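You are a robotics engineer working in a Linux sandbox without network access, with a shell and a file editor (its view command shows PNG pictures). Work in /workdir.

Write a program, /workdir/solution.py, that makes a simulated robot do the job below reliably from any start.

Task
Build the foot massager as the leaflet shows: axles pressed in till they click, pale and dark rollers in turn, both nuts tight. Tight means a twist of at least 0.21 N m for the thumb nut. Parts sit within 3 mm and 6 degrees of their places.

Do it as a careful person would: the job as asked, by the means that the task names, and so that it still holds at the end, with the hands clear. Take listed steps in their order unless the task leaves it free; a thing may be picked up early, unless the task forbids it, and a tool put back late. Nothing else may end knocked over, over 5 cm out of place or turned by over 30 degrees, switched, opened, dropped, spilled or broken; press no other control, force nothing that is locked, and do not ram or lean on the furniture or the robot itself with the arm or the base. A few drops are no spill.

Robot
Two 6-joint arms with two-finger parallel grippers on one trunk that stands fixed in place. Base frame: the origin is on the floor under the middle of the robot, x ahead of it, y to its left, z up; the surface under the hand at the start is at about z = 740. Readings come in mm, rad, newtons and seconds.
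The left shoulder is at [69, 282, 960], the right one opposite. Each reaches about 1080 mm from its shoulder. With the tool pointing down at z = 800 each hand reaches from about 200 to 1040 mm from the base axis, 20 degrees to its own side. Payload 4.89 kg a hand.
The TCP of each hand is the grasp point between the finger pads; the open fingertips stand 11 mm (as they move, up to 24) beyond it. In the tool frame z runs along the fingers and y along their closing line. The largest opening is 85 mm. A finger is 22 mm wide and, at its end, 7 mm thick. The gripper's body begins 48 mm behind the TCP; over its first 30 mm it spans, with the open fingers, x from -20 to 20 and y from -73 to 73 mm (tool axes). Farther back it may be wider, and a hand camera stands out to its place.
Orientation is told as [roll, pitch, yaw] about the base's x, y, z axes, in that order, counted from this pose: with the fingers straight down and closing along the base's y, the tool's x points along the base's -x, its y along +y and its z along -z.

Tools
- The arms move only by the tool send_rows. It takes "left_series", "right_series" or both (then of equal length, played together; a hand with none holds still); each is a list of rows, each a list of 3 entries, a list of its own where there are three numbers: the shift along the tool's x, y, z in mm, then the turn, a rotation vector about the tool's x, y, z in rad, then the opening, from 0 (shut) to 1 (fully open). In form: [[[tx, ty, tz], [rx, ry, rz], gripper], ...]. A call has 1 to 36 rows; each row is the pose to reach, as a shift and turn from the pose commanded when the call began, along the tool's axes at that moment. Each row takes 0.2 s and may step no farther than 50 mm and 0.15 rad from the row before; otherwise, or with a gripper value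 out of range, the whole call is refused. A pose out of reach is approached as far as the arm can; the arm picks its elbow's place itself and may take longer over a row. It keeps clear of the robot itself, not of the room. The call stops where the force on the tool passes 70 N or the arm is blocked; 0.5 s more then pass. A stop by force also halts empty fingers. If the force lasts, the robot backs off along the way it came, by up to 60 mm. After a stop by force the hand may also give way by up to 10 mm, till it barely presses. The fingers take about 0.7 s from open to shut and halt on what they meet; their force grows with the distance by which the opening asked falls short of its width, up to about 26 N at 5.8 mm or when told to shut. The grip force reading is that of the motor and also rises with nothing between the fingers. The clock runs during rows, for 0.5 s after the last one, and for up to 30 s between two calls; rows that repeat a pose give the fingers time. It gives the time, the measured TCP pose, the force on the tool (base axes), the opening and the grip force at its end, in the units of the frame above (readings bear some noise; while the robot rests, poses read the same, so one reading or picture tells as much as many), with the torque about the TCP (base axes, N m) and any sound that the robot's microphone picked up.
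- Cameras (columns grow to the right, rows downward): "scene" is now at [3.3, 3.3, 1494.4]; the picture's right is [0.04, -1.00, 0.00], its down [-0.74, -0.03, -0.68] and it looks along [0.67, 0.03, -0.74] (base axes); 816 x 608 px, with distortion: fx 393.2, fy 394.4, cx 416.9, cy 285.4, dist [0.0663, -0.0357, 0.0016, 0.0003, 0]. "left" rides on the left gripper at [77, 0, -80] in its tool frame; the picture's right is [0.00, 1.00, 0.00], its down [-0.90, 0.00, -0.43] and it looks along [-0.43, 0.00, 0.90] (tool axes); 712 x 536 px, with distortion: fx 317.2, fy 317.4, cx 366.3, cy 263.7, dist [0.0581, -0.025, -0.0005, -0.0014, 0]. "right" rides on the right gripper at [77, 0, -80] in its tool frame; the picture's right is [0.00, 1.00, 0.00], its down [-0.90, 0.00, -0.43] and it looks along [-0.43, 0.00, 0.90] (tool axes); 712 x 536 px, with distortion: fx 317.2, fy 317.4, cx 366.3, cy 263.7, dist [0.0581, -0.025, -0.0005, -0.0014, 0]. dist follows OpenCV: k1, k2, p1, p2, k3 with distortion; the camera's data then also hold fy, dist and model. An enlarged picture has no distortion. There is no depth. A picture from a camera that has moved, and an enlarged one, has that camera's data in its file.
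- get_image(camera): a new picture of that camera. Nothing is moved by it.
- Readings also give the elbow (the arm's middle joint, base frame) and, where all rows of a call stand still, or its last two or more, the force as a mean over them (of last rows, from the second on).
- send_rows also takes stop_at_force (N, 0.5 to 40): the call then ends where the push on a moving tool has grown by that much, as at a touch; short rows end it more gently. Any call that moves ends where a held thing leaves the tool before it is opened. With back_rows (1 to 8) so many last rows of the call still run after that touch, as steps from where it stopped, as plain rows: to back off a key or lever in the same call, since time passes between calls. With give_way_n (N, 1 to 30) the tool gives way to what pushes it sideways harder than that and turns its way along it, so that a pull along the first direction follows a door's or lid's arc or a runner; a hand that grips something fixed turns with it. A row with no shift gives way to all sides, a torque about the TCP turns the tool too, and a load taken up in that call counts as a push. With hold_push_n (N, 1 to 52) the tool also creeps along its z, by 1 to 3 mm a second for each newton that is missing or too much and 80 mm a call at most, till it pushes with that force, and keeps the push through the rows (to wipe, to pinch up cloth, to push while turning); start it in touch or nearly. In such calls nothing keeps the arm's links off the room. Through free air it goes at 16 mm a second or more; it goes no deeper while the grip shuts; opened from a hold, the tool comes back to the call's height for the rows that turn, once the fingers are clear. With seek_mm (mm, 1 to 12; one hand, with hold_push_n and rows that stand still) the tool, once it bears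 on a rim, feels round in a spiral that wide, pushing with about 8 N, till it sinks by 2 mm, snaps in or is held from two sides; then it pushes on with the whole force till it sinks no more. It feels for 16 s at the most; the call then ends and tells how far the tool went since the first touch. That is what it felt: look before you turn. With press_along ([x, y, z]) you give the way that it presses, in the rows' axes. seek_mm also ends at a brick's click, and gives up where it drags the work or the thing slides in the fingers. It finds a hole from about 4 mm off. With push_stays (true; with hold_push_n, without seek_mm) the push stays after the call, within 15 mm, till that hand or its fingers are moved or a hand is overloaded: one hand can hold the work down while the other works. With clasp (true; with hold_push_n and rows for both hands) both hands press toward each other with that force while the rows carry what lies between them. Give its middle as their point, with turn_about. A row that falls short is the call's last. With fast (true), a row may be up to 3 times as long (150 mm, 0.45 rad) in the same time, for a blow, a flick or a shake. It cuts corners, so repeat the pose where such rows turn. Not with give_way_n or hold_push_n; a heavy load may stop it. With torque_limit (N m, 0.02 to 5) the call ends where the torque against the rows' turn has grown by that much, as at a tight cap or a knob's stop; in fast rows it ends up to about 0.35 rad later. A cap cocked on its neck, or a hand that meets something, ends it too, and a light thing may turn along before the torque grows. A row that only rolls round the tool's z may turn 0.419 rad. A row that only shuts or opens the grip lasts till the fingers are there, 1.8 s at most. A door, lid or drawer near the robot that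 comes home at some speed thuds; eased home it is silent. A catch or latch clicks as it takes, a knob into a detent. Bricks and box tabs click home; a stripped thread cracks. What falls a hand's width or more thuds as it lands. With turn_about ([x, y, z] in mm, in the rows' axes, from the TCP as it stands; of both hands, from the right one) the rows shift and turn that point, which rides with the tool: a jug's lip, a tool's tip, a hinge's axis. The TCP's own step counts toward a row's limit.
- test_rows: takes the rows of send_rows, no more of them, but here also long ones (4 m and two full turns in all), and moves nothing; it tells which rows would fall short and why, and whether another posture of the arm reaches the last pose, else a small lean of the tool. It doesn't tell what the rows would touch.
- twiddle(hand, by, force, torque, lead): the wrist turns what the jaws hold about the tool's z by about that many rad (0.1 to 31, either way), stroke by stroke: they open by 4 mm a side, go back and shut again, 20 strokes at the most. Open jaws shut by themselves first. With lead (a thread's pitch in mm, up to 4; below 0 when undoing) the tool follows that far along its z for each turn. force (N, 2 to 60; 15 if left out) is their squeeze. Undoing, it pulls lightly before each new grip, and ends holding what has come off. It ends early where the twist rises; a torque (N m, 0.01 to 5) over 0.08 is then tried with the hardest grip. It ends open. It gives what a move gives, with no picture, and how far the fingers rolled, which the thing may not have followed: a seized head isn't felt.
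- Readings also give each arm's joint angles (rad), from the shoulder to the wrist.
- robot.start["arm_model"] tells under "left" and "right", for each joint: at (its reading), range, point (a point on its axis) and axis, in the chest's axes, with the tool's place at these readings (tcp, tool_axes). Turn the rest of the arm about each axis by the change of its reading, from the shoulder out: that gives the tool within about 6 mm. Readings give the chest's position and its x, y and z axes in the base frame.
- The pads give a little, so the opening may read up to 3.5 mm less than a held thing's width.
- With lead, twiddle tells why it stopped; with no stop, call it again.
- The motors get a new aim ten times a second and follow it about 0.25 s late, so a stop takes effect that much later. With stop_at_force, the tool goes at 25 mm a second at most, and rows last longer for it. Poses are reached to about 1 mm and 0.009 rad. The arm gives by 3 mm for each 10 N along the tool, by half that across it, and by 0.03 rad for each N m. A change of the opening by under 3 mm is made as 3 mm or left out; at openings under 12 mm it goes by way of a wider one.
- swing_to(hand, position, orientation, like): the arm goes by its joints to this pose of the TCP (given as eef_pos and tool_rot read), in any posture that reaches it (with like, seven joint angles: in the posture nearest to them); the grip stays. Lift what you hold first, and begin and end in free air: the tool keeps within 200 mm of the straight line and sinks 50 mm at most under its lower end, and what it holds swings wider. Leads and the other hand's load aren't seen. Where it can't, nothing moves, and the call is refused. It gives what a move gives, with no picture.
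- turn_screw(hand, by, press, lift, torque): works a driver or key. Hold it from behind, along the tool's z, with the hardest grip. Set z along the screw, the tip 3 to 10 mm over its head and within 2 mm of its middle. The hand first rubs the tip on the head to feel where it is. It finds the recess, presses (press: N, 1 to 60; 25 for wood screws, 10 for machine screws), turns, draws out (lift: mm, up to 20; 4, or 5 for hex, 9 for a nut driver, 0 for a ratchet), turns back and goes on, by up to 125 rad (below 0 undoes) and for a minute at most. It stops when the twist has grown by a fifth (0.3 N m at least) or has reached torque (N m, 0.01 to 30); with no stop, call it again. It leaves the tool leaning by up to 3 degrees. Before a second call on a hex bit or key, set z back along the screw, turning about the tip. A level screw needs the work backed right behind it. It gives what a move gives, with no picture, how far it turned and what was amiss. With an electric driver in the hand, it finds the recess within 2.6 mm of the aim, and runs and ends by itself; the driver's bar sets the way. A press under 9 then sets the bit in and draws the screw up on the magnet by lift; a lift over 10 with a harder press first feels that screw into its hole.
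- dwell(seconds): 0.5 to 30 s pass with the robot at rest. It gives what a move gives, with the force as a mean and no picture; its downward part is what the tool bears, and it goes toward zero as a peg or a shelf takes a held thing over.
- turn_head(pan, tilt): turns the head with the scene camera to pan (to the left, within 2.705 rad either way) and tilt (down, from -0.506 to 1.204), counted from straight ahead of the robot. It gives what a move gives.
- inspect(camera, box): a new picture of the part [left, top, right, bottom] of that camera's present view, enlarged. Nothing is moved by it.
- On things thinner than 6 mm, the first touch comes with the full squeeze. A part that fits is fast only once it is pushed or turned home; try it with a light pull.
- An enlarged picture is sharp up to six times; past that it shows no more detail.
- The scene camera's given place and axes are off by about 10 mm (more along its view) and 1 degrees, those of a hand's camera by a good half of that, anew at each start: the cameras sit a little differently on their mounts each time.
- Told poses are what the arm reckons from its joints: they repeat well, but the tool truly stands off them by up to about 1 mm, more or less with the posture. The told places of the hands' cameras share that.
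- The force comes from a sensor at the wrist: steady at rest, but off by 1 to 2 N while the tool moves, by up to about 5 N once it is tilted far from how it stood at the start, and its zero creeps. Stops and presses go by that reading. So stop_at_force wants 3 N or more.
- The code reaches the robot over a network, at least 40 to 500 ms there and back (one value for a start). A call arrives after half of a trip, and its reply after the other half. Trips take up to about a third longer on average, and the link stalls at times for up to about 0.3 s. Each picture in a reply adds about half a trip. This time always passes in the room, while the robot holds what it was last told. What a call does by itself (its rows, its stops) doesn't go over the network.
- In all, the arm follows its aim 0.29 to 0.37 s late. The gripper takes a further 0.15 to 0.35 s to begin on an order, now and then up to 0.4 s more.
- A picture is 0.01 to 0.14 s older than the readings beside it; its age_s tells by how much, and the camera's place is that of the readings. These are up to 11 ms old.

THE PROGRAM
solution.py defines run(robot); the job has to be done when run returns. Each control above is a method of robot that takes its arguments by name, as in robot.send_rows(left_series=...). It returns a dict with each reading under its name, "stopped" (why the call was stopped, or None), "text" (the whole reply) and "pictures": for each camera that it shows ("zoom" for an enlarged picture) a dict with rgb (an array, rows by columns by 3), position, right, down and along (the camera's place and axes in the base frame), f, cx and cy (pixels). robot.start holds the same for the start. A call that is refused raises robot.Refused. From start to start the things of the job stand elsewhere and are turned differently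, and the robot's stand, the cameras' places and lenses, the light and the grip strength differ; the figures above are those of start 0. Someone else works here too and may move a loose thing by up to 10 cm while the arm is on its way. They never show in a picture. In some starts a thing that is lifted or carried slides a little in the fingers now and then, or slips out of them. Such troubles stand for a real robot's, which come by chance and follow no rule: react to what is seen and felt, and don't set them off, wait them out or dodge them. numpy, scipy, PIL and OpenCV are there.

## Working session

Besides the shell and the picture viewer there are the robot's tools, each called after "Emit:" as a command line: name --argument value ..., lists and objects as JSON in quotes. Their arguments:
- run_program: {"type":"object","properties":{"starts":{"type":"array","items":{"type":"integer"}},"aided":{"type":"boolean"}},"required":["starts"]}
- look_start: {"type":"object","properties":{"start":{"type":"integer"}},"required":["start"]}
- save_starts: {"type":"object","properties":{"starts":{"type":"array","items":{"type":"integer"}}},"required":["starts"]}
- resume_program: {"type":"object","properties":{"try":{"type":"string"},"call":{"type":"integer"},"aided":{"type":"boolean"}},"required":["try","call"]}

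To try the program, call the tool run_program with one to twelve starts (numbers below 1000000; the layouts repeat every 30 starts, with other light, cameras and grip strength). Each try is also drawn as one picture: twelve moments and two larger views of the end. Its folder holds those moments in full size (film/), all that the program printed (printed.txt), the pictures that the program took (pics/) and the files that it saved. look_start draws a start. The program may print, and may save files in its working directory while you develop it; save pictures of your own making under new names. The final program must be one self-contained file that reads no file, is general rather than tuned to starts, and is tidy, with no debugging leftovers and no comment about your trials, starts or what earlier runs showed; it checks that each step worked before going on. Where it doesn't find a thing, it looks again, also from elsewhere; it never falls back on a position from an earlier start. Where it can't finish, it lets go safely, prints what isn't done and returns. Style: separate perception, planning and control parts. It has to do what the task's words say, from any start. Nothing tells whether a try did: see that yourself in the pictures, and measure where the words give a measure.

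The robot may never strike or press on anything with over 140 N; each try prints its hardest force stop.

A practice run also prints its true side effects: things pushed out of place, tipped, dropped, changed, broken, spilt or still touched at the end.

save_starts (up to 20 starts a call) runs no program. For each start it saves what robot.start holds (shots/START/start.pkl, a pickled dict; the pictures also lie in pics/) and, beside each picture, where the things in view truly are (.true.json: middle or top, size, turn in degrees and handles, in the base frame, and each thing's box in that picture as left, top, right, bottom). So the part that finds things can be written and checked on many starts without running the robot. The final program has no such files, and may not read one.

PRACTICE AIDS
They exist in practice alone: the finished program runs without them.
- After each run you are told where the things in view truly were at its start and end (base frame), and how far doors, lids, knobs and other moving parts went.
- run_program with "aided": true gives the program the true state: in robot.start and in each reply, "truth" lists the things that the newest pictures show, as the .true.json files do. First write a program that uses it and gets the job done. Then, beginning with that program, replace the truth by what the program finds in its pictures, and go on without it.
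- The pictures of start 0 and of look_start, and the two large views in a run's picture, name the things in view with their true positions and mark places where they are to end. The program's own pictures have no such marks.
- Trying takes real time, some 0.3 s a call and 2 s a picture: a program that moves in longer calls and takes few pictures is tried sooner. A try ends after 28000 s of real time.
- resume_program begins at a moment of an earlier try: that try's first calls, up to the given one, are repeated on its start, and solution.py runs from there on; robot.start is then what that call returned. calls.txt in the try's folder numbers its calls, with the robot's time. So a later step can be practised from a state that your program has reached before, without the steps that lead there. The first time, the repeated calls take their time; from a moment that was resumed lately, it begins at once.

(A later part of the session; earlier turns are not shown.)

```bash
cd /workdir; cat dev/p2_perception.py
```

```text
# ======================================================================================================
# Perception
# ======================================================================================================

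class Camera:
    """The projection that goes with a picture."""

    def __init__(self, picture, correction=Pose()):
        axes = np.column_stack([picture[name] for name in ("right", "down", "along")])
        self.told = Pose(picture["position"], Rotation.from_matrix(axes).as_matrix())
        self.pose = self.told @ correction
        self.focal = np.array([picture["f"], picture.get("fy", picture["f"])])
        self.centre = np.array([picture["cx"], picture["cy"]])
        self.dist = np.array(picture.get("dist", np.zeros(5)), float)
        self.size = np.array(picture["rgb"].shape[1::-1])

    def project(self, points):
        local = (np.asarray(points) - self.pose.p) @ self.pose.R
        depth = np.maximum(local[..., 2], 1e-3)
        x, y = np.clip(local[..., 0] / depth, -20, 20), np.clip(local[..., 1] / depth, -20, 20)
        if self.dist.any():
            k1, k2, p1, p2, k3 = self.dist
            r2 = np.minimum(x * x + y * y, 2.5)
            gain = 1 + r2 * (k1 + r2 * (k2 + r2 * k3))
            x, y = (x * gain + 2 * p1 * x * y + p2 * (r2 + 2 * x * x),
                    y * gain + 2 * p2 * x * y + p1 * (r2 + 2 * y * y))
        return np.stack([x, y], -1) * self.focal + self.centre

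    def rays(self, pixels):
        matrix = np.array([[self.focal[0], 0, self.centre[0]], [0, self.focal[1], self.centre[1]], [0, 0, 1]])
        flat = cv2.undistortPoints(np.asarray(pixels, float).reshape(-1, 1, 2), matrix, self.dist)[:, 0]
        return unit(np.column_stack([flat, np.ones(len(flat))]) @ self.pose.R.T)

    def pixels_per_mm(self, point):
        return self.focal[0] / max((point - self.pose.p) @ self.pose.axis, 30.0)


class View(Camera):
    """A picture with its projection, and a mask of the pixels that nothing is known to cover."""

    DIRECTIONS = 8

    def __init__(self, picture, correction=Pose()):
        super().__init__(picture, correction)
        self.rgb = np.ascontiguousarray(picture["rgb"])
        self.smooth = cv2.GaussianBlur(self.rgb.astype(np.float32), (0, 0), 0.7)
        self.free = np.zeros(self.rgb.shape[:2], np.uint8)
        self.free[3:-3, 3:-3] = 1
        self._edge_maps, self._colour_maps = {}, {}

    def cover(self, pieces):
        """Marks convex things, each given by points on it, as standing in the way."""
        for points in pieces:
            points = points[(points - self.pose.p) @ self.pose.axis > 10]
            if len(points) > 2:
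                hull = cv2.convexHull(self.project(points).round().astype(np.int32))
                cv2.fillConvexPoly(self.free, hull, 0)
                cv2.polylines(self.free, [hull], True, 0, 3)

    def cells(self, pixels, shrink=1):
        """Row and column indices of pixels, held inside a picture that is `shrink` times smaller."""
        index = np.clip((pixels + 0.5) / shrink, 0, self.size // shrink - 1).astype(int)
        return index[..., 1], index[..., 0]

    def shows(self, points):
        return self.free[self.cells(self.project(points))] > 0

    def outline(self, shape, pose):
        """A shape's visible edges: points, pixels, picture normals, signs, and pixels moved per mm in space."""
        points, outward, tangent, sign = shape.outline(pose.inverse() @ self.pose.p)
        points = pose @ points
        pixels = self.project(points)
        slope = np.stack([self.project(points + 0.05 * axis) - pixels for axis in np.eye(3)], -1) / 0.05
        along, out = (np.einsum("nij,nj->ni", slope, v @ pose.R.T) for v in (tangent, outward))
        normal = unit(along[:, ::-1] * (1, -1))
        normal *= np.where((normal * out).sum(1) < 0, -1, 1)[:, None]
        return points, pixels, normal, sign, np.einsum("ni,nij->nj", normal, slope)

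    def crossings(self, pixels, normal, sign, reach):
        """The picture's edges along each normal, up to `reach` pixels away: their offsets and strengths."""
        steps = span(reach + 1.5, 0.5)
        profile = 0.0
        for aside in (-1.2, 0.0, 1.2):
            line = (pixels + aside * normal[:, ::-1] * (1, -1))[:, None] + steps[:, None] * normal[:, None]
            profile = profile + cv2.remap(self.smooth, line.astype(np.float32), None, cv2.INTER_LINEAR,
                                          borderMode=cv2.BORDER_REPLICATE) / 3
        change = profile[:, 2:] - profile[:, :-2]
        size = np.sqrt((change ** 2).mean(2)) * (sign[:, None] * change.sum(2) >= 0)
        before, here, after = size[:, :-2], size[:, 1:-1], size[:, 2:]
        peak = (here > before) & (here >= after)
        offset = steps[2:-2] + peak * 0.25 * (after - before) / np.maximum(2 * here - before - after, 1e-6)
        return offset, peak * edge_strength(here, profile[:, 2:-2].mean(2))

    def edge_maps(self, shrink):
        """For each direction, how well an edge across it lies near each pixel of the shrunken picture."""
        if shrink not in self._edge_maps:
            width, height = self.size // shrink
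            small = cv2.resize(self.smooth[:height * shrink, :width * shrink], (width, height),
                               interpolation=cv2.INTER_AREA)
            gx, gy = (cv2.Sobel(small, cv2.CV_32F, dx, 1 - dx) / 8 for dx in (1, 0))
            xx, xy, yy = ((a * b).mean(2) for a, b in ((gx, gx), (gx, gy), (gy, gy)))
            strength = edge_strength(np.sqrt(xx + yy) / 1.5, small.mean(2))
            facing = np.arctan2(2 * xy, xx - yy) / 2
            maps = np.array([cv2.GaussianBlur(strength * np.cos(facing - k * np.pi / self.DIRECTIONS) ** 8, (0, 0), 0.8)
                             for k in range(self.DIRECTIONS)])
            self._edge_maps[shrink] = (maps - 0.5 * np.roll(maps, self.DIRECTIONS // 2, 0)).astype(np.float16)
        return self._edge_maps[shrink]

    def colour_map(self, kind):
        """Where the picture has the colour of a kind of part, or of the bare table (kind None)."""
        if not self._colour_maps:
            self._colour_maps = classify_colours(self.smooth, self.free)
        return self._colour_maps[kind]


def edge_strength(change, brightness):
    contrast = (change / (brightness + 40.0)) ** 2
    return contrast / (contrast + 0.014 ** 2)


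def classify_colours(rgb, free):
    """Masks of the parts' colours, after balancing the picture on the grey table."""
    top = rgb.max(2)
    grey = (free > 0) & (top > 90) & (rgb.min(2) > 0.72 * top)
    red, green, blue = np.moveaxis(rgb / (np.median(rgb[grey], 0) if grey.any() else 160.0), 2, 0)
    light = (red + green + blue) / 3
    warmth = (red - blue) / np.maximum(red, 0.05)
    yellow = (green - blue) / np.maximum(red - blue, 0.02)
    wood = (warmth > 0.14) & (yellow > 0.4) & (yellow < 0.75) & (light > 0.4)
    masks = {None: (warmth < 0.12) & (light > 0.5),
             SLEEVE: light < 0.42,
             NUT: ((warmth > 0.15) & (yellow > 0.65)) | ((warmth > 0.56) & (yellow > 0.42)) | (rgb[..., 1] > 232),
             DARK: (warmth > 0.1) & (yellow < 0.42) & (light < 0.85),
             PALE: (warmth > 0.12) & (warmth < 0.36) & (yellow > 0.55) & (yellow < 0.7) & (light > 0.8),
             AXLE: wood, COVER: wood}
    return {kind: mask.astype(np.uint8) for kind, mask in masks.items()}


def scan(shape, axes, places, views, tolerance):
    """How well the shape, with these axes, matches the views' edges at each of some nearby places."""
    middle = Pose(places.mean(0), axes)
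    total, seen, wanted = np.zeros(len(places)), np.zeros(len(places)), 0
    for view in views:
        points, _, normal, _, _ = view.outline(shape, middle)
        stride = 1 + len(points) // 90
        points, normal = points[::stride], normal[::stride]
        shrink = max(1, round(view.pixels_per_mm(middle.p) * tolerance / 1.5))
        direction = np.round(np.arctan2(normal[:, 1], normal[:, 0]) / np.pi * View.DIRECTIONS).astype(int)
        pixels = view.project((places - middle.p)[:, None] + points)
        free = view.free[view.cells(pixels)]
        match = view.edge_maps(shrink)[(direction % View.DIRECTIONS, *view.cells(pixels, shrink))]
        total += (match * free).sum(1, dtype=float)
        seen += free.sum(1)
        wanted = max(wanted, len(points))
    return total / (seen + 0.3 * wanted + 1)


def best_match(shape, candidates, views, tolerance):
    """The best of some candidates, each a set of axes with its places."""
    scores = [scan(shape, axes, places, views, tolerance) for axes, places in candidates]
    best = int(np.argmax([score.max() for score in scores]))
    return Pose(candidates[best][1][np.argmax(scores[best])], candidates[best][0])


@dataclass
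class Match:
    pose: Pose
    support: float      # the share of the visible outline that lies on edges of the pictures
    seen: float         # the share of the outline that was in sight, in the best of the views


def fit(shape, start, views, spread, reach=3.0, axes=np.eye(3), expected=None):
    """Pulls a shape's outline onto the edges of the views.

    `spread` tells how far the pose is likely to lie from `expected` (or from `start`): three shifts and
    three turns along `axes`. `reach` is how far from the outline edges are looked for.
    """
    expected = start if expected is None else expected
    frame = np.kron(np.eye(2), axes)
    stiffness = frame @ np.diag(1.0 / np.square(spread)) @ frame.T
    pose, support, seen = start, 0.0, 0.0
    for window in (reach, min(reach, 1.5), 0.8):
        terms, seen = [], 0.0
        for view in views:
            points, pixels, normal, sign, slope = view.outline(shape, pose)
            keep = view.free[view.cells(pixels)] > 0
            if keep.sum() < 8:
                continue
            seen = max(seen, keep.mean())
            scale = np.linalg.norm(slope[keep], axis=1, keepdims=True)
            push = slope[keep] / scale
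            offset, strength = view.crossings(pixels[keep], normal[keep], sign[keep],
                                              max(2.5, window * np.median(scale)))
            terms.append((np.hstack([push, np.cross(points[keep] - pose.p, push)]), offset / scale, strength,
                          0.7 / scale, min(1.0, 30.0 / keep.sum())))
        if not terms:
            return Match(start, 0.0, 0.0)
        prior = np.r_[expected.p - pose.p, turn_vector(expected.R @ pose.R.T)]
        step = np.zeros(6)
        for blur in np.geomspace(window / 2, window / 5, 6):
            matrix, vector, hits = stiffness.copy(), stiffness @ prior, []
            for jacobian, offset, strength, grain, share in terms:
                width = np.maximum(blur, grain)
                pull = strength * np.exp(-0.5 * ((offset - (jacobian @ step)[:, None]) / width) ** 2)
                total = pull.sum(1) + 1e-9
                weight = share * total / (total + 0.3) / np.maximum(width[:, 0], 0.25) ** 2
                matrix += (jacobian.T * weight) @ jacobian
                vector += jacobian.T @ (weight * (pull * offset).sum(1) / total)
                hits.append((strength * (np.abs(offset - (jacobian @ step)[:, None]) < np.maximum(1.3 * grain, 0.4))).max(1))
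            step = np.linalg.solve(matrix, vector)
        pose = Pose(pose.p + step[:3], turn(step[3:]) @ pose.R)
        support = float(np.concatenate(hits).mean())
    return Match(pose, support, seen)


def colour_share(kind, pose, views):
    """The share of a part's visible bulk that has its colour."""
    points = pose @ (kind.shape.surface() * (0.7, 0.7, 0.9))
    samples = np.concatenate([view.colour_map(kind)[view.cells(view.project(points))][view.shows(points)]
                              for view in views])
    return float(samples.mean()) if len(samples) else 0.0


# ---------------------------------------------------------------------------------------------- the rails

LEVEL = (30.0, 30.0, 1.0, 0.002, 0.002, 0.3)      # spread of something that stands flat at a known height


def dark_spots(view, height, radius):
    """Places on a level plane where the view shows a round dark spot of about that radius."""
    xs, ys = np.arange(250.0, 1100.0), np.arange(-700.0, 700.0)
    pixels = view.project(lattice(xs, ys, [height])).reshape(len(xs), len(ys), 2).astype(np.float32)
    plan = np.log(cv2.remap(view.smooth.mean(2), pixels, None, cv2.INTER_LINEAR) + 20.0)
    size = 2 * int(radius * 1.8) + 1
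    depth = cv2.morphologyEx(plan, cv2.MORPH_BLACKHAT, cv2.getStructuringElement(cv2.MORPH_ELLIPSE, (size, size)))
    mask = (depth > 0.35) & (view.free[view.cells(pixels)] > 0)
    _, _, stats, centres = cv2.connectedComponentsWithStats(mask.astype(np.uint8))
    sides, area = stats[:, 2:4], stats[:, 4]
    is_round = (sides.min(1) > radius) & (sides.max(1) < 3 * radius) & (area > 0.55 * sides.prod(1))
    return centres[is_round][:, ::-1] + (xs[0], ys[0])


def find_rail(shape, views):
    """Looks for a rail anywhere in the views, going by pairs of holes one seat apart."""
    height, pitch = TABLE + RAIL_HEIGHT, AXLE_SEATS[2]
    best = Match(Pose(), 0.0, 0.0)
    for view in views:
        spots = dark_spots(view, height, 6.0)
        for a, b in lattice(range(len(spots)), range(len(spots))).astype(int):
            line = spots[b] - spots[a]
            if abs(np.linalg.norm(line) - pitch) < 5.0:
                guess = Pose([*spots[a], height], turn(Z * np.arctan2(line[1], line[0])))
                match = fit(shape, guess, [view], (30, 30, 8, 0.01, 0.01, 0.3))
                if match.seen > 0.5 and match.support * holes_agree(shape, match.pose, view) > best.support:
                    best = Match(match.pose, match.support * holes_agree(shape, match.pose, view), match.seen)
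    return best


def holes_agree(shape, pose, view):
    """1 if the rail's ends look as that shape has them, bored through or not; else a half."""
    ends = pose @ [(x, y, 0.0) for x in ROD_SEATS for y in (0.0, 12.0, -12.0)]
    tone = view.smooth[view.cells(view.project(ends))].mean(1).reshape(2, 3)
    bored = (tone[:, 0] < 0.55 * tone[:, 1:].mean(1))[view.shows(ends[::3])]
    return 1.0 if len(bored) and bored.all() == (shape is DRILLED_RAIL) else 0.5


def track_level(shape, pose, views, shift=4.0, twist=0.03):
    """Finds a thing that stands flat on the table again, up to `shift` and `twist` from where it was."""
    step = max(1.0, shift / 30)
    places = pose.p + lattice(span(shift, step), span(shift, step), [0.0])
    candidates = [(turn(Z * a) @ pose.R, places) for a in span(twist, step / 100)]
    return fit(shape, best_match(shape, candidates, views, max(step, 1.2)), views, LEVEL, reach=step + 1.0)


def calibrate(views, rails):
    """Finds how a hand camera really sits on its mount, from views of the rails' holes.

    `rails` lists (shape, holes, rough pose). Returns the correction, the rails' poses and the misfit in pixels.
    """
    sightings = []
    for view in views:
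        for index, (shape, holes, rough) in enumerate(rails):
            near = track_level(shape, rough, [view], shift=24.0, twist=0.05)
            pose = fit(shape, near.pose, [view], (30, 30, 8, 0.01, 0.01, 0.3)).pose
            for x, radius in holes:
                match = fit(hole(radius), pose @ Pose(x * X), [view], (3, 3, 0.01, 1e-4, 1e-4, 1e-4), reach=2.0)
                if match.seen == 1.0 and match.support > 0.75:
                    sightings.append((view, index, x, view.project(match.pose.p)))

    def unpack(values):
        height = TABLE + RAIL_HEIGHT + values[6]
        return (Pose(values[:3], turn(values[3:6])),
                [Pose([x, y, height], turn(Z * heading)) for x, y, heading in values[7:].reshape(-1, 3)])

    def misfit(values):
        correction, poses = unpack(values)
        for view in views:
            view.pose = view.told @ correction
        errors = [view.project(poses[index] @ (x * X)) - pixel for view, index, x, pixel in sightings]
        return np.concatenate(errors + [0.1 * values[:7] / (8, 8, 8, 0.02, 0.02, 0.02, 0.5)])

    guess = np.r_[np.zeros(7), np.ravel([(*rough.p[:2], rough.heading) for _, _, rough in rails])]
    result = least_squares(misfit, guess, loss="soft_l1", f_scale=0.3, x_scale="jac")
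    errors = misfit(result.x)[:-7]
    covered = all(sum(view is s[0] for s in sightings) >= 3 for view in views)
    return *unpack(result.x), float(np.percentile(np.abs(errors), 85)) if covered else np.inf


# ---------------------------------------------------------------------------------------- the loose parts

def resting_axes(kind, upright):
    """The ways in which a kind of part may be found: standing, or else also leaning, lying and upside down."""
    ways = [np.eye(3)]
    tilts = (90,) if kind.slender else (22, 45, 90) if kind.reversible else (22, 45, 90, 135, 158, 180)
    for tilt in np.radians(() if upright else tilts):
        circle = np.pi if kind.reversible and tilt > 1.5 else 2 * np.pi
        count = max(1, round(circle * np.sin(tilt) * max(kind.length / 12, kind.width / 9)))
        ways += [turn(Z * a) @ turn(Y * tilt) for a in np.linspace(0, circle, count, endpoint=False)]
    return ways


def coloured(kind, places, views):
    """Which places have the kind's colour about them in most of the views that show them."""
    votes, seen = np.zeros(len(places)), np.zeros(len(places))
    for view in views:
        size = max(3, int(0.7 * kind.width * view.pixels_per_mm(places.mean(0))))
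        share = cv2.blur(view.colour_map(kind).astype(np.float32), (size, size))
        cells = view.cells(view.project(places))
        votes += (share[cells] > 0.25) & (view.free[cells] > 0)
        seen += view.free[cells]
    return (votes >= 2) & (votes >= 0.65 * seen)


def guess_parts(kind, views, area, upright, wanted):
    """Rough poses at which the views look most like that kind of part. `area` is (x range, y range)."""
    step = 3.0 if kind.slender and not upright else 2.0
    spots = lattice(*(np.arange(*sorted(limits), step) for limits in area))
    surface, gates, guesses = kind.shape.surface(), {}, []
    for axes in resting_axes(kind, upright):
        for floor in (BOARD, TABLE):
            height = floor - (surface @ axes[2]).min()
            level = round(height / 4)
            if level not in gates:
                gates[level] = spots[coloured(kind, np.insert(spots, 2, height, axis=1), views)]
            tiles = (gates[level] // 160) @ (100, 1)
            for tile in np.unique(tiles):
                places = np.insert(gates[level][tiles == tile], 2, height, axis=1)
                scores = scan(kind.shape, axes, places, views, step)
                for _ in range(wanted):
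                    best = int(np.argmax(scores))
                    guesses.append((scores[best], Pose(places[best], axes)))
                    scores[np.linalg.norm(places - places[best], axis=1) < kind.width] = 0.0
    return [pose for score, pose in sorted(guesses, key=lambda guess: -guess[0]) if score > 0.12][:12 + 6 * wanted]


def is_there(kind, match, views):
    return match.support > 0.55 and match.seen > 0.4 and colour_share(kind, match.pose, views) > 0.25


def resting_pose(kind, pose):
    """The same part in axes whose y is level; one that stands all but straight is taken to stand straight."""
    axis = -pose.axis if kind.reversible and pose.axis[2] < 0 else pose.axis
    tilt = angle_between(axis, Z)
    if np.sin(tilt) < 0.09:
        tilt = np.pi * round(tilt / np.pi)
    return Pose(pose.p, turn(Z * np.arctan2(axis[1], axis[0])) @ turn(Y * tilt))


def find_parts(kind, views, area, upright, wanted):
    """At most `wanted` loose parts of a kind; they are then masked in the views."""
    tilt = 0.05 if kind.slender else 0.2
    matches = [fit(kind.shape, guess, views, (5, 5, 5, tilt, tilt, tilt))
               for guess in guess_parts(kind, views, area, upright, wanted)]
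    parts = []
    for match in sorted(matches, key=lambda m: -m.support):
        apart = all(np.linalg.norm(match.pose.p - part.pose.p) > 14.0 for part in parts)
        if len(parts) < wanted and apart and is_there(kind, match, views):
            parts.append(Part(kind, resting_pose(kind, match.pose)))
            for view in views:
                view.cover(match.pose @ piece for piece in kind.shape.pieces())
    return parts


def confirm_part(part, view):
    """A loose part's pose as a close view shows it, or None if it is no longer about there."""
    kind, pose = part.kind, part.pose
    flat = np.sin(pose.tilt) < 0.01
    places = pose.p + lattice(span(8.0, 1.0), span(8.0, 1.0), [0.0])
    spread = (5.0, 5.0, 1.0, *[0.005 if flat else 0.04] * 2, 0.04)
    match = fit(kind.shape, best_match(kind.shape, [(pose.R, places)], [view], 1.2), [view], spread, reach=2.0)
    if not is_there(kind, match, [view]):
        return None
    return Pose(match.pose.p, pose.R) if flat and kind is not COVER else match.pose


class Ground:
    """A map of the table top that tells bare table from boards."""

    STEP = 4.0

    def __init__(self, middle):
        self.xs, self.ys = np.arange(300.0, 1100.0, self.STEP), middle[1] + span(680.0, self.STEP)
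        self.spots = lattice(self.xs, self.ys)
        self.seen, self.bare, self.board = np.zeros((3, len(self.spots)), bool)

    def update(self, views, y_range):
        within = (self.spots[:, 1] >= min(y_range)) & (self.spots[:, 1] <= max(y_range))
        for mask, height, colour in ((self.bare, TABLE, None), (self.board, BOARD, AXLE)):
            points = np.insert(self.spots, 2, height, axis=1)
            seen = np.array([view.shows(points) for view in views]) & within
            agree = np.array([view.colour_map(colour)[view.cells(view.project(points))] for view in views]) * seen
            mask[seen.any(0)] = (agree.sum(0) > 0.6 * seen.sum(0))[seen.any(0)]
            self.seen |= seen.any(0)

    def _cells(self, points):
        index = np.round((points[:, :2] - self.spots[0]) / self.STEP).astype(int)
        return tuple(np.clip(index, 0, (len(self.xs) - 1, len(self.ys) - 1)).T)

    def _image(self, mask):
        return mask.reshape(len(self.xs), len(self.ys)).astype(np.uint8)

    def boards(self):
        """The boards without specks and holes, as a mask."""
        solid = cv2.morphologyEx(self._image(self.board), cv2.MORPH_OPEN, np.ones((3, 3), np.uint8))
        return cv2.morphologyEx(solid, cv2.MORPH_CLOSE, np.ones((17, 17), np.uint8))

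    def floor(self):
        """A function that gives the height of the floor under points."""
        heights = np.where(cv2.dilate(self.boards(), np.ones((2, 2), np.uint8)), BOARD, TABLE)
        return lambda points: heights[self._cells(points)]

    def room(self):
        """A function that gives the distance of points from the nearest board or table edge."""
        bare = self._image(self.bare)
        hidden = cv2.morphologyEx(bare, cv2.MORPH_CLOSE, np.ones((41, 41), np.uint8)) & self._image(~self.seen)
        table = cv2.morphologyEx(bare | hidden, cv2.MORPH_CLOSE, np.ones((5, 5), np.uint8))
        distance = cv2.distanceTransform(table & (1 - self.boards()), cv2.DIST_L2, 3) * self.STEP
        return lambda points: distance[self._cells(points)]


def find_leaflet(view_pairs):
    """Points on the leaning leaflet, from print that shows in both pictures of a pair; none if it isn't seen."""
    sift, matcher, cloud = cv2.SIFT_create(1500), cv2.BFMatcher(), [np.zeros((0, 3))]
    for first, second in view_pairs:
        (keys_a, marks_a), (keys_b, marks_b) = (
            sift.detectAndCompute(cv2.cvtColor(v.rgb, cv2.COLOR_RGB2GRAY), v.free) for v in (first, second))
        if min(len(keys_a), len(keys_b)) < 10:
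            continue
        pairs = [m for m, rival in matcher.knnMatch(marks_a, marks_b, k=2) if m.distance < 0.8 * rival.distance]
        if not pairs:
            continue
        a, b = first.rays([keys_a[m.queryIdx].pt for m in pairs]), second.rays([keys_b[m.trainIdx].pt for m in pairs])
        base, across = second.pose.p - first.pose.p, np.cross(a, b)
        depth = (np.cross(base, b) * across).sum(1) / np.maximum((across ** 2).sum(1), 1e-9)
        cloud.append((first.pose.p + depth[:, None] * a)[(np.abs(unit(across) @ base) < 1.5) & (depth > 50)])
    cloud = np.vstack(cloud)
    cloud = cloud[(cloud[:, 2] > TABLE + 15) & (cloud[:, 2] < TABLE + 300)]
    best = (0, None, None)
    for heading, lean in lattice(span(0.6, 0.015), np.arange(0.3, 0.7, 0.02)):
        axes = turn(Z * heading) @ turn(Y * lean)
        depth = np.sort(cloud @ axes[:, 0])
        counts = np.searchsorted(depth, depth + 5.0) - np.arange(len(depth))
        if len(depth) and counts.max() > best[0]:
            best = (counts.max(), axes, depth[np.argmax(counts)] + 2.5)
    count, axes, depth = best
    if count < 20:
        return np.zeros((0, 3))
    across = (cloud @ axes)[np.abs(cloud @ axes[:, 0] - depth) < 2.5, 1]
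    foot = (TABLE - depth * axes[2, 0]) / axes[2, 2]
    half = max(np.ptp(across) / 2 + 20.0, LEAFLET_WIDTH - np.ptp(across) / 2)
    return lattice([depth], (across.min() + across.max()) / 2 + span(half, 8.0), foot + np.arange(0, 305, 8.0)) @ axes.T


# ------------------------------------------------------------------------------------------ the held part

def locate_held(kind, grip, tool, views):
    """Measures a part between the fingers. `grip` is its last known pose in the tool frame."""
    expected = tool @ grip
    down = tool.R.T @ -Z
    slides = lattice(span(4.0, 1.0), [0.0], span(3.0, 1.0))
    slides = np.unique(np.round(np.vstack([slides + s * down * (1, 0, 1) for s in (0.0, 6.0, 12.0)])), axis=0)
    pad = fingertip(kind.width) - 8.0
    reach = max(np.abs(kind.shape.surface()).max(), 20.0)
    candidates = []
    for pitch in span(0.3, 1.5 / reach):
        pose = tool @ Pose(pad * Z, turn(Y * pitch)) @ grip.shifted(-pad * Z)
        candidates.append((pose.R, pose.p + slides @ tool.R.T))
    spread = (4.0, 1.0, 5.0, 0.015, 0.1, 0.015)
    unmoved = fit(kind.shape, expected, views, spread, reach=1.5, axes=tool.R)
    moved = fit(kind.shape, best_match(kind.shape, candidates, views, 1.0), views, spread, reach=1.5, axes=tool.R)
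    return moved if moved.support > unmoved.support + 0.02 else unmoved


# ------------------------------------------------------------------------------------------- the assembly

def assembly_shape(built):
    return sum((seat.shape for seat in built), ROD_RAIL)


def track_assembly(built, pose, views):
    """The rod rail's pose, looked for near its last pose and then farther off; None if it doesn't show."""
    whole = assembly_shape(built)
    rigid = sum((seat.shape if seat.kind is AXLE else seat.shape.unseen() for seat in built), ROD_RAIL)
    for shift, twist in ((4.0, 0.03), (20.0, 0.15), (120.0, 0.7)):
        match = track_level(whole, pose, views[:1], shift, twist)
        if match.support > 0.55 and match.seen > 0.15:
            return fit(rigid, match.pose, views, (0.7, 0.7, 0.5, 0.001, 0.001, 0.005), reach=1.0).pose
    return None


def seated_match(seat, built, rail, views, lift=0.0):
    """How the views show a part in its seat, or `lift` above it, among what else is built."""
    others = assembly_shape([other for other in built if other != seat]).unseen()
    shape = seat.kind.shape + others.at(-seat.x, -seat.z - lift)
    return fit(shape, rail @ seat.pose.shifted(lift * Z), views, (0.7, 0.7, 1.0, 0.01, 0.01, 0.005), reach=1.5)
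```

```bash
cd /workdir; cat dev/harness.py dev/build.py dev/m1.py dev/t1.py dev/t3.py; cat montage.py show.py; ls runs/011_start0 runs/011_start0/*| head -80
```

```text
# ---------------------------------------------------------------- development harness (not in the final file)
import pickle, os, time, traceback, functools
np.set_printoptions(precision=2, suppress=True, linewidth=200)
class Stop(Exception): pass
LOG = None
def log(*a):
    print(*a, file=LOG, flush=True)
class Spy:
    def __init__(s, robot, n=0):
        s._r, s.n, s.start, s.Refused, s.t = robot, n, robot.start, robot.Refused, 0
    def __getattr__(s, name):
        f = getattr(s._r, name)
        def call(**k):
            r = f(**k); s.n += 1
            h = 'left' if 'left_series' in k or k.get('hand') == 'left' else 'right'
            if 'time' in r:
                s.t = r['time']
                opts = {a: b for a, b in k.items() if 'series' not in a}
                extra = {a: b for a, b in r.items() if not any(w in a for w in ('left', 'right', 'chest', 'head', 'text', 'time', 'stopped', 'pictures'))}
                log(f"  #{s.n} {s.t} {name[:4]} {h[0]} n{len(k.get(h + '_series', []))}", opts or '', r[h + '_eef_pos'], r[h + '_tool_rot'], 'F', r[h + '_wrist_force'], 'M', r[h + '_moment'][2], 'w', r[h + '_width'], r[h + '_gripper_force'],
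                    (r['stopped'] or '').replace('the force on the tool changed by as much as was asked; the commanded pose now lies on the row\'s line, as far along as the tool got', 'TOUCH'), extra or '')
            elif name == 'test_rows' and 'every row is in reach' not in r: log(f'  #{s.n} test', r['text'][:150])
            return r
        return call
def _spy_fn(name, fmt):
    f = globals()[name]
    def g(*a, **k):
        t = time.process_time(); r = f(*a, **k); log(f'    {name} {time.process_time() - t:.1f}s', fmt(r, *a, **k)); return r
    globals()[name] = g
def _dp(a, b): return f"d{a.p - b.p} r{turn_vector(a.R @ b.R.T) * 1000}" if a is not None else 'None'
_spy_fn('confirm_part', lambda r, part, view: f'{part.kind.name} {part.pose.p} t{np.degrees(part.pose.tilt):.0f} ' + _dp(r, part.pose))
_spy_fn('locate_held', lambda r, kind, grip, tool, views: f's{r.support:.2f} v{r.seen:.2f} ' + _dp(tool.inverse() @ r.pose, grip) + f' grip {(tool.inverse() @ r.pose).p}')
_spy_fn('track_assembly', lambda r, built, pose, views: _dp(r, pose) + (f' at {r.p}' if r else ''))
_spy_fn('find_parts', lambda r, kind, views, area, up, n: f'{kind.name} up={up} want {n}: ' + str([(p.pose.p.round().tolist(), round(np.degrees(p.pose.tilt))) for p in r]))
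_spy_fn('calibrate', lambda r, *a: f'{r[0].p} {r[2]:.2f}')
_spy_fn('plan_placements', lambda r, *a: str([(round(tool_yaw(a[1], p.seated), 2), p.short, round(p.cost, 1)) for p in r[:3]]))
_spy_fn('is_there', lambda r, kind, m, views: f'{kind.name} {r} s{m.support:.2f} v{m.seen:.2f} c{colour_share(kind, m.pose, views):.2f} {m.pose.p}')
_look = Arm.look
def _look2(s):
    a = s.aim; v = _look(s); log(f'  #{s.robot.n} look', _dp(s.tool, a)); SHOTS.append((s.robot.n, v.told.p, s.tool.p, s.tool.R)); return v
SHOTS = []
Arm.look = _look2
_init = Setback.__init__
def _init2(s, *a): log('!! SETBACK', *a); _init(s, *a)
Setback.__init__ = _init2
KIND_BY_NAME = {k.name: k for k in KINDS + (COVER,)}
class _P(pickle.Pickler):
    def persistent_id(s, o):
        if isinstance(o, Kind): return ('kind', o.name)
        if isinstance(o, Spy): return ('robot', '')
        if isinstance(o, type) and globals().get(o.__name__) is o and o.__module__ == Pose.__module__: return ('class', o.__name__)
class _U(pickle.Unpickler):
    robot = None
    def persistent_load(s, pid): return KIND_BY_NAME[pid[1]] if pid[0] == 'kind' else globals()[pid[1]] if pid[0] == 'class' else s.robot
def checkpoint(job):
    os.makedirs('state', exist_ok=True)
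    with open(f'state/{job.robot.n}.pkl', 'wb') as f: _P(f).dump(job)
def restore(path, robot=None):
    u = _U(open(path, 'rb')); u.robot = robot; return u.load()
_fill = Job.fill
def _fill2(s, seat):
    log(f'== {seat} (call {s.robot.n}, t {s.robot.t})'); checkpoint(s); return _fill(s, seat)
Job.fill = _fill2
def run(robot):
    global LOG
    LOG = open('log.txt', 'w')
    if RESUME:
        spy = Spy(robot, RESUME[1]); job = restore(f'/workdir/runs/{RESUME[0]}/state/{RESUME[1]}.pkl', spy)
    else:
        spy = Spy(robot); job = Job(spy)
    try:
        main(job)
    except Stop:
        checkpoint(job); print('stopped at call', spy.n)
    except Exception:
        checkpoint(job); log(traceback.format_exc()); print(traceback.format_exc()[-600:], 'call', spy.n)
"""build.py [final | TRY CALL] [extra.py]"""
import sys
D='/workdir/dev/'
src=''.join(open(D+f).read() for f in ('p1_geometry.py','p2_perception.py','p3_planning.py','p4_control.py','p5_job.py'))
a=sys.argv[1:]
if a[:1]!=['final']:
    extra=open(a.pop()).read() if a and a[-1].endswith('.py') else 'def main(job): job.run()\n'
    src+=open(D+'harness.py').read()+f'RESUME = {(a[0],int(a[1])) if a else None}\n'+extra
compile(src,'solution.py','exec')
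open('/workdir/solution.py','w').write(src)
def main(job):
    if job.scene is None: job.get_bearings()
    for seat in leaflet_steps():
        if seat not in job.scene.built: job.fill(seat)
import pickle,json,time,sys
exec(open('/workdir/dev/p1_geometry.py').read()+open('/workdir/dev/p2_perception.py').read())
np.set_printoptions(precision=2,suppress=True,linewidth=170)
def cover_hand(v,pos,rot,width):
    tool=Pose(pos,Rotation.from_euler('xyz',rot).as_matrix()@POINTING_DOWN)
    v.cover([tool@lattice(*[np.linspace(a,b,4) for a,b in box.T]) for box in gripper_boxes(width)[:9]]); v.tool=tool
def load(run,corr):
    d=pickle.load(open(f'/workdir/runs/{run}/data.pkl','rb')); out={}; k=0
    for x in d:
        if x['hand']=='scene': continue
        c=corr[x['hand']]; v=View(x['pic'],Pose(c[:3],turn(c[3:6]))); cover_hand(v,x['pos'],x['rot'],x.get('width') or 85)
        n=x['name']
        if n=='cal': n+=str(k); k+=1
        out[n]=v
    return out
def draw(v,items,scale=1):
    im=v.rgb[:,:,::-1].copy(); im[v.free==0]=im[v.free==0]//2+np.array([60,0,0],np.uint8)
    im=cv2.resize(im,None,fx=scale,fy=scale,interpolation=cv2.INTER_CUBIC)
    for shape,pose in items:
        for u in v.outline(shape,pose)[1]: cv2.circle(im,tuple(np.round((u+.5)*scale-.5).astype(int).tolist()),1,(0,255,0),-1)
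    return im
sys.path.insert(0,'/workdir'); from montage import montage
def load8(i):
    C,P=pickle.load(open(f'/workdir/runs/008_start{i}/corr.pkl','rb'))
    return load(f'008_start{i}',C),[Pose(*p) for p in P]
def truth(i): return json.load(open(f'/workdir/shots/{i}/pics/000_scene.true.json'))['things']
def cmap(v):
    im=np.zeros_like(v.rgb)
    for k,c in ((None,(90,90,90)),(AXLE,(0,110,200)),(PALE,(255,255,255)),(DARK,(0,0,255)),(NUT,(0,255,255)),(SLEEVE,(255,100,0))):
        im[v.colour_map(k)>0]=c
    im[v.free==0]=0
    return im
exec(open('/workdir/dev/t1.py').read())
NAMES={'pale roller':PALE,'dark roller':DARK,'spacer sleeve':SLEEVE}
def go(i,show=False):
    V,P=load8(i); T=truth(i); c=(P[0].p+P[1].p)/2; ims=[]; t=time.time()
    VS={sg:[V[s+n] for n in 'ABCE'] for s,sg in (('l',1),('r',-1))}
    for v in VS[1]+VS[-1]: v.colour_map(None); v.cover([P[0]@q for q in ROD_RAIL.pieces()]+[P[1]@q for q in DRILLED_RAIL.pieces()])
    parts=[]; G=Ground(c)
    for upright in (True,False):
        for kind in KINDS:
            for sg in (-1,1):
                left=kind.count-sum(p.kind is kind for p in parts)
                if left: parts+=find_parts(kind,VS[sg],((c[0]-170,c[0]+300),(c[1],c[1]+sg*520)),upright and kind is not NUT,left)
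    for sg in (1,-1): G.update(VS[sg],(c[1],c[1]+sg*700))
    t1=time.time()-t; t=time.time(); L=find_leaflet([(V[s+'A'],V[s+'C']) for s in 'lr']+[(V[s+'A'],V[s+'B']) for s in 'lr'])
    print(i,f'{t1:.0f}s',len(parts),[(p.kind.name,p.pose.p.round().tolist(),round(np.degrees(p.pose.tilt))) for p in parts if p.pose.tilt>0 or p.kind is NUT],'leaflet',len(L) and (L[0].round(),L[-1].round()),f'{time.time()-t:.0f}s')
    im=np.dstack([G._image(G.bare)*120,G.boards()*200,np.minimum(G.room()(G.spots).reshape(len(G.xs),-1)*3,255).astype(np.uint8)])
    for p in parts: im[G._cells(p.surface())]=255
    if len(L): im[G._cells(L)]=(0,255,255)
    im[G._cells(P[0]@ROD_RAIL.surface())]=255; im[G._cells(P[1]@DRILLED_RAIL.surface())]=255
    cv2.imwrite(f'/tmp/g{i}.png',im[::-1,::-1])
if __name__=='__main__':
    for i in map(int,sys.argv[1:]): go(i,show=len(sys.argv)==2)
import cv2, numpy as np, sys
def montage(files, out, cols, scale=1.0, crop=None):
    ims=[]
    for f in files:
        im=cv2.imread(f) if isinstance(f,str) else f
        if crop: im=im[crop[1]:crop[3],crop[0]:crop[2]]
        ims.append(cv2.resize(im,None,fx=scale,fy=scale,interpolation=cv2.INTER_AREA if scale<1 else cv2.INTER_CUBIC))
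    h=max(i.shape[0] for i in ims); w=max(i.shape[1] for i in ims)
    rows=(len(ims)+cols-1)//cols
    M=np.zeros((rows*h,cols*w,3),np.uint8)
    for k,i in enumerate(ims):
        M[(k//cols)*h:(k//cols)*h+i.shape[0],(k%cols)*w:(k%cols)*w+i.shape[1]]=i
    cv2.imwrite(out,M)
import sys,pickle
from montage import montage
def show(run,names,cols=3,scale=0.8,out='v/m1.png'):
    d=pickle.load(open(f'runs/{run}/data.pkl','rb')); ims={x['name']:x['pic']['rgb'][:,:,::-1].copy() for x in d}
    montage([ims[k] for k in names],out,cols,scale)
if __name__=='__main__': show(sys.argv[1],sys.argv[4:],int(sys.argv[2]),float(sys.argv[3]))
runs/011_start0/calls.txt
runs/011_start0/film.png
runs/011_start0/log.txt
runs/011_start0/printed.txt
runs/011_start0/solution.py

runs/011_start0:
calls.txt
film
film.png
log.txt
pics
printed.txt
solution.py
state

runs/011_start0/film:
00_0s.png
01_12s.png
02_35s.png
03_53s.png
04_76s.png
05_91s.png
06_109s.png
07_126s.png
08_149s.png
09_170s.png
10_203s.png
11_216s.png

runs/011_start0/pics:
000_left.json
000_left.png
000_right.json
000_right.png
000_scene.json
000_scene.png
004_right.json
004_right.png
006_right.json
006_right.png
009_right.json
009_right.png
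012_right.json
012_right.png
015_right.json
015_right.png
017_right.json
017_right.png
019_right.json
019_right.png
022_right.json
022_right.png
026_left.json
026_left.png
028_left.json
028_left.png
031_left.json
031_left.png
034_left.json
034_left.png
037_left.json
037_left.png
039_left.json
039_left.png
041_left.json
041_left.png
044_left.json
044_left.png
049_left.json
049_left.png
059_left.json
059_left.png
060_zoom.json
060_zoom.png
067_left.json
067_left.png
074_left.json
074_left.png
083_left.json
```

View /workdir/start0/pics/000_scene.png

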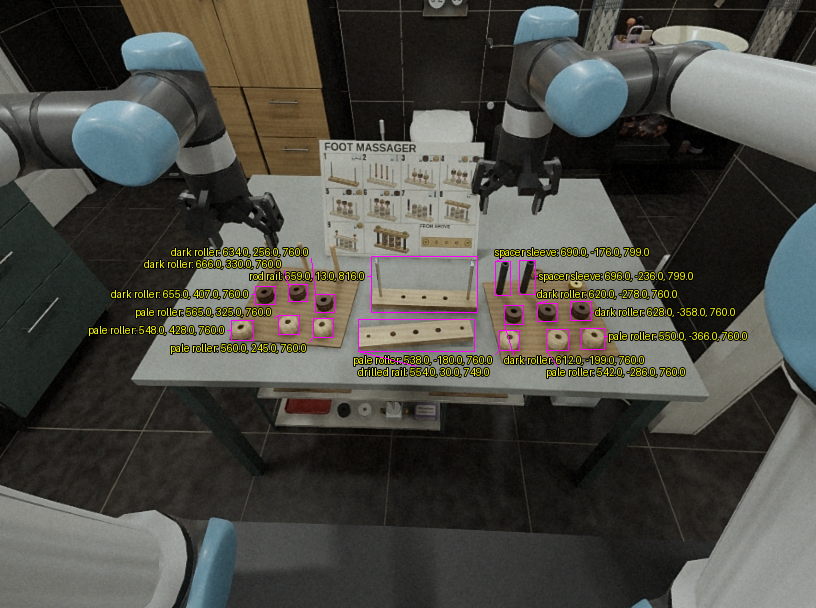

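```bash
cd /workdir; grep -v is_there runs/011_start0/log.txt | sed -n '60,200p' | cut -c1-210
```

```text
    track_assembly 0.1s d[ 0.28 -0.1   0.16] r[0.26 0.7  0.85] at [658.79  12.83 757.74]
  #49 93.0 send l n2  [659.3, -37.6, 889.3] [0.0, -0.003, -1.583] F [-0.5, -0.2, 0.1] M 0.01 w 11.8 25.6  
  #50 95.8 send l n10 {'stop_at_force': 7.0} [659.5, -37.5, 870.4] [-0.002, -0.005, -1.583] F [0.1, -0.7, 1.5] M 0.01 w 11.8 25.6 stopped in row 10 (left hand): TOUCH 
  #51 97.8 send l n7 {'stop_at_force': 30.0} [659.7, -38.3, 868.9] [0.0, -0.007, -1.581] F [-3.1, -0.4, 19.9] M 0.03 w 11.8 26.1  {'heard': 'snap'}
  #52 99.4 send l n1  [660.1, -38.4, 869.0] [0.0, -0.003, -1.581] F [-0.2, -0.1, 0.5] M 0.0 w 20.7 0.0  
  #53 100.5 send l n2  [659.6, -37.2, 904.3] [0.0, -0.003, -1.581] F [-0.3, 0.1, 0.4] M 0.0 w 20.7 0.0  
  #54 look d[ 0.18  0.14 -0.05] r[-3.39  0.64  1.56]
    track_assembly 0.2s d[ 0.67  0.37 -0.11] r[0.19 0.3  2.07] at [659.46  13.21 757.63]
== middle axle (call 54, t 100.5)
  #56 103.1 send l n4  [659.4, -37.1, 948.6] [0.0, -0.003, -1.581] F [-0.2, 0.6, 0.2] M -0.03 w 20.7 0.1  
  #57 106.4 send l n13  [722.5, 314.9, 946.7] [-0.007, -0.002, 0.077] F [0.1, -0.5, 0.7] M -0.01 w 25.5 0.1  
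  #58 108.7 send l n8 {'stop_at_force': 6.0} [722.8, 315.2, 914.6] [-0.007, -0.002, 0.075] F [-0.6, 0.0, 0.8] M 0.01 w 25.5 0.0  
  #59 look d[ 0.4   0.58 -1.18] r[-6.69 -1.5   1.32]
    confirm_part 0.3s axle [722.3  314.5  810.57] t0 d[ 0.79  0.15 -0.28] r[0. 0. 0.]
  #60 110.3 send l n2  [723.7, 315.0, 900.5] [-0.007, -0.002, 0.075] F [-0.4, -0.6, 0.5] M -0.01 w 25.5 0.0  
  #61 112.4 send l n7 {'stop_at_force': 6.0} [723.6, 314.9, 869.7] [-0.007, -0.002, 0.075] F [0.0, 0.0, 0.7] M 0.0 w 25.5 0.0  
  #62 113.7 send l n1  [723.6, 314.8, 869.8] [0.002, -0.002, 0.075] F [-0.2, 0.5, 0.5] M 0.0 w 11.8 25.9  
    plan_placements 0.3s [(np.float64(-1.58), np.float64(0.0), np.float64(0.4)), (np.float64(-1.32), np.float64(0.0), np.float64(0.5)), (np.float64(-1.84), np.float64(0.0), np.float64(0.9))]
  #64 119.2 send l n20  [660.1, -1.3, 1046.1] [-0.003, -0.003, -1.58] F [0.0, 0.8, 0.3] M -0.02 w 11.8 25.7  
  #65 125.7 send l n29 {'stop_at_force': 6.0} [659.9, -1.9, 908.1] [-0.003, -0.003, -1.58] F [-0.3, -0.1, 0.5] M 0.01 w 11.8 25.8  
  #66 look d[-0.25 -0.25  0.16] r[-4.7   3.86  0.91]
    locate_held 0.4s s0.83 v0.81 d[ 0.5   0.12 -1.27] r[ 2.93 -0.04  0.  ] grip [ 0.5   0.12 59.22]
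    track_assembly 0.0s d[-0.04 -0.03  0.13] r[-0.14 -0.18  0.6 ] at [659.42  13.18 757.76]
  #68 127.6 send l n2  [660.7, 13.5, 886.5] [-0.003, -0.003, -1.58] F [-0.3, 0.5, 0.4] M -0.01 w 11.8 26.2  
  #69 130.2 send l n10 {'stop_at_force': 7.0} [660.5, 13.4, 869.3] [-0.003, -0.003, -1.58] F [-0.2, -0.2, 0.9] M 0.0 w 11.8 25.8 stopped in row 10 (left hand): TOUCH 
  #70 132.4 send l n8 {'stop_at_force': 30.0} [661.0, 13.0, 866.3] [-0.002, -0.005, -1.58] F [-3.8, -0.1, 19.1] M 0.03 w 11.5 25.8  {'heard': 'snap'}
  #71 134.2 send l n1  [661.0, 13.0, 866.4] [-0.003, -0.005, -1.58] F [0.2, 0.1, 0.6] M 0.01 w 20.4 0.1  
  #72 135.3 send l n2  [661.0, 13.4, 902.3] [-0.002, -0.005, -1.58] F [0.0, 0.0, -0.2] M -0.01 w 20.4 0.2  
  #73 look d[ 0.29 -0.04  0.03] r[-5.62  2.05  1.37]
    track_assembly 0.2s d[ 0.11 -0.01 -0.9 ] r[-0.42  0.8  -1.07] at [659.53  13.17 756.86]
== left axle (call 73, t 135.3)
  #75 137.7 send l n4  [660.7, 13.6, 947.9] [-0.002, -0.005, -1.58] F [-0.3, 0.1, 0.0] M -0.01 w 20.4 0.0  
  #76 141.2 send l n14  [727.8, 395.5, 947.0] [-0.003, 0.002, 0.147] F [0.3, -0.2, 0.6] M 0.01 w 26.3 0.1  
  #77 143.5 send l n8 {'stop_at_force': 6.0} [727.9, 394.8, 914.7] [-0.002, 0.002, 0.147] F [-0.2, 0.2, 1.0] M 0.01 w 26.3 0.1  
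  #78 look d[ 0.04  0.56 -1.46] r[-1.84  1.83  0.56]
    confirm_part 0.3s axle [727.66 394.32 810.67] t0 d[ 0.5   0.17 -0.4 ] r[0. 0. 0.]
  #79 145.1 send l n2  [728.3, 394.7, 900.9] [-0.002, 0.002, 0.147] F [-0.7, 0.3, 0.3] M 0.01 w 26.3 0.1  
  #80 147.2 send l n7 {'stop_at_force': 6.0} [727.8, 394.9, 871.2] [-0.002, 0.002, 0.147] F [0.0, 0.2, 1.1] M 0.01 w 26.3 0.1  
  #81 148.4 send l n1  [727.8, 394.9, 871.3] [-0.002, 0.002, 0.147] F [0.1, 0.2, 0.9] M 0.01 w 11.5 25.7  
    plan_placements 0.2s [(np.float64(-1.58), np.float64(0.0), np.float64(0.5)), (np.float64(-1.32), np.float64(0.0), np.float64(0.6)), (np.float64(-1.84), np.float64(0.0), np.float64(0.9))]
  #83 154.0 send l n21  [660.7, 50.0, 1046.9] [-0.005, -0.002, -1.581] F [0.3, 0.4, 0.5] M 0.0 w 11.5 25.8  
  #84 160.5 send l n29 {'stop_at_force': 6.0} [660.9, 50.0, 907.8] [-0.005, -0.003, -1.579] F [-0.2, -0.2, 0.1] M 0.0 w 11.5 25.8  
  #85 look d[ 0.21 -0.36  0.73] r[-3.93  5.24  1.41]
    locate_held 0.3s s0.86 v0.79 d[-0.89 -0.14  0.55] r[ 2.66 -1.86  0.  ] grip [-0.89 -0.14 61.04]
    track_assembly 0.1s d[0.2  0.01 0.19] r[-0.69 -0.26  0.33] at [659.74  13.18 757.06]
  #87 162.5 send l n2  [661.7, 66.5, 888.4] [-0.005, -0.002, -1.579] F [0.1, -0.3, 0.5] M 0.01 w 11.5 25.9  
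  #88 165.2 send l n10 {'stop_at_force': 7.0} [661.9, 66.3, 870.3] [-0.007, -0.002, -1.579] F [-1.0, 0.0, 6.9] M 0.01 w 11.5 25.7  
  #89 167.1 send l n6 {'stop_at_force': 30.0} [662.2, 66.0, 868.6] [-0.004, -0.005, -1.579] F [-5.4, 1.4, 21.6] M 0.01 w 11.5 25.7  {'heard': 'snap'}
  #90 168.8 send l n1  [662.2, 65.8, 867.7] [-0.004, -0.004, -1.579] F [-0.3, 0.0, 0.4] M 0.01 w 20.4 0.0  
  #91 169.9 send l n2  [661.6, 67.0, 903.7] [-0.004, -0.004, -1.579] F [0.1, -0.2, 0.6] M -0.02 w 20.4 0.0  
  #92 look d[-0.06  0.13  0.67] r[-3.42  2.53  1.48]
    track_assembly 0.2s d[ 0.38  0.08 -0.27] r[-0.06  0.22 -1.83] at [660.12  13.26 756.78]
== right pale roller of layer 1 (call 92, t 169.9)
  #94 172.8 send l n4  [661.9, 67.3, 948.7] [-0.004, -0.004, -1.579] F [0.1, 0.4, 0.1] M -0.01 w 20.4 0.1  
  #95 175.7 send l n11  [559.2, 245.0, 948.4] [0.0, 0.0, -0.194] F [-0.1, -0.5, 0.9] M -0.01 w 56.2 0.0  
  #96 181.8 send l n27 {'stop_at_force': 6.0} [559.8, 244.7, 821.3] [0.0, 0.0, -0.196] F [-0.1, 0.0, 0.6] M 0.02 w 56.2 0.1  
  #97 look d[ 0.25 -0.28 -0.26] r[ 0.4  -0.58  0.58]
    confirm_part 0.1s pale roller [559.33 245.26 759.69] t0 d[ 0.31  0.03 -0.11] r[0. 0. 0.]
  #98 183.2 send l n2  [559.6, 244.5, 806.5] [0.0, 0.0, -0.196] F [-0.8, 0.1, 0.7] M 0.02 w 56.2 0.0  
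  #99 185.3 send l n7 {'stop_at_force': 6.0} [560.1, 244.7, 776.1] [0.0, 0.0, -0.196] F [-0.4, 0.1, 0.4] M 0.02 w 56.2 0.1  
  #100 187.2 send l n1  [560.1, 244.7, 776.3] [0.002, 0.0, -0.196] F [-0.3, -0.1, 0.2] M 0.02 w 41.4 25.8  
    plan_placements 0.4s [(np.float64(-1.58), np.float64(37.0), np.float64(16.6)), (np.float64(-1.32), np.float64(37.0), np.float64(16.8)), (np.float64(-1.84), np.float64(37.0), np.float64(17.1))]
  #102 192.6 send l n18  [659.7, -67.3, 952.6] [-0.002, 0.0, -1.581] F [-0.6, -0.1, -0.6] M -0.01 w 40.3 23.0  
  #103 194.7 send l n7 {'stop_at_force': 6.0} [659.7, -66.6, 928.2] [-0.002, 0.0, -1.579] F [-0.1, -0.2, 0.5] M 0.03 w 40.3 23.4  
  #104 look d[ 0.28 -0.05  0.41] r[-0.56  1.28  2.93]
    locate_held 0.1s s0.90 v0.79 d[-0.47 -0.21 -0.02] r[ 1.74 -3.1   0.01] grip [-0.47 -0.21 16.81]
    track_assembly 0.3s d[-0.17  0.06  0.06] r[-0.45  0.16 -0.02] at [659.95  13.32 756.84]
  #106 196.5 send l n2  [659.8, -38.1, 907.7] [-0.002, 0.0, -1.579] F [0.2, 0.0, 0.1] M 0.0 w 40.3 22.7  
  #107 200.8 send l n18 {'stop_at_force': 7.0} [660.2, -38.4, 825.9] [-0.002, 0.0, -1.579] F [-0.3, 0.3, 0.4] M 0.02 w 40.3 23.6  
  #108 202.1 send l n1  [660.2, -38.4, 826.0] [-0.002, 0.0, -1.579] F [-0.2, 0.1, 0.6] M 0.01 w 50.3 0.1  
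  #109 203.4 send l n3  [660.0, -38.4, 871.1] [-0.002, 0.0, -1.579] F [-0.3, 0.2, 0.6] M -0.02 w 50.3 0.0  
  #110 look d[ 0.03 -0.59  0.47] r[0.44 0.6  2.69]
    track_assembly 0.3s d[ 0.11 -0.12  0.29] r[-0.08 -0.13 -0.86] at [660.07  13.2  757.14]
== middle dark roller of layer 1 (call 110, t 203.4)
  #112 207.0 send l n5  [659.4, -38.5, 948.4] [-0.002, 0.0, -1.579] F [0.0, 0.1, 0.6] M -0.01 w 50.3 0.0  
  #113 210.1 send l n12  [632.9, 256.9, 948.0] [0.002, 0.0, -0.049] F [0.2, -0.1, 0.1] M 0.0 w 56.2 0.1  
  #114 216.2 send l n27 {'stop_at_force': 6.0} [633.6, 256.5, 820.6] [0.002, 0.0, -0.049] F [-0.4, 0.4, 0.8] M 0.01 w 56.2 0.1  
  #115 look d[ 0.17  0.99 -0.65] r[ 3.16  0.66 -0.  ]
    confirm_part 0.1s dark roller [633.05 256.25 759.31] t0 None
!! SETBACK the dark roller is no longer where it was
Traceback (most recent call last):
  File "solution.py", line 1653, in run
    main(job)
    ~~~~^^^^^
  File "solution.py", line 1662, in main
    if seat not in job.scene.built: job.fill(seat)
                                    ~~~~~~~~^^^^^^
  File "solution.py", line 1643, in _fill2
    log(f'== {seat} (call {s.robot.n}, t {s.robot.t})'); checkpoint(s); return _fill(s, seat)
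                                                                               ~~~~~^^^^^^^^^
  File "solution.py", line 1571, in fill
    self.pick(self.choose_grasp(seat.kind))
    ~~~~~~~~~^^^^^^^^^^^^^^^^^^^^^^^^^^^^^^
  File "solution.py", line 1457, in pick
    raise Setback(f"the {kind.name} is no longer where it was")
<run_path>.Setback: the dark roller is no longer where it was
```

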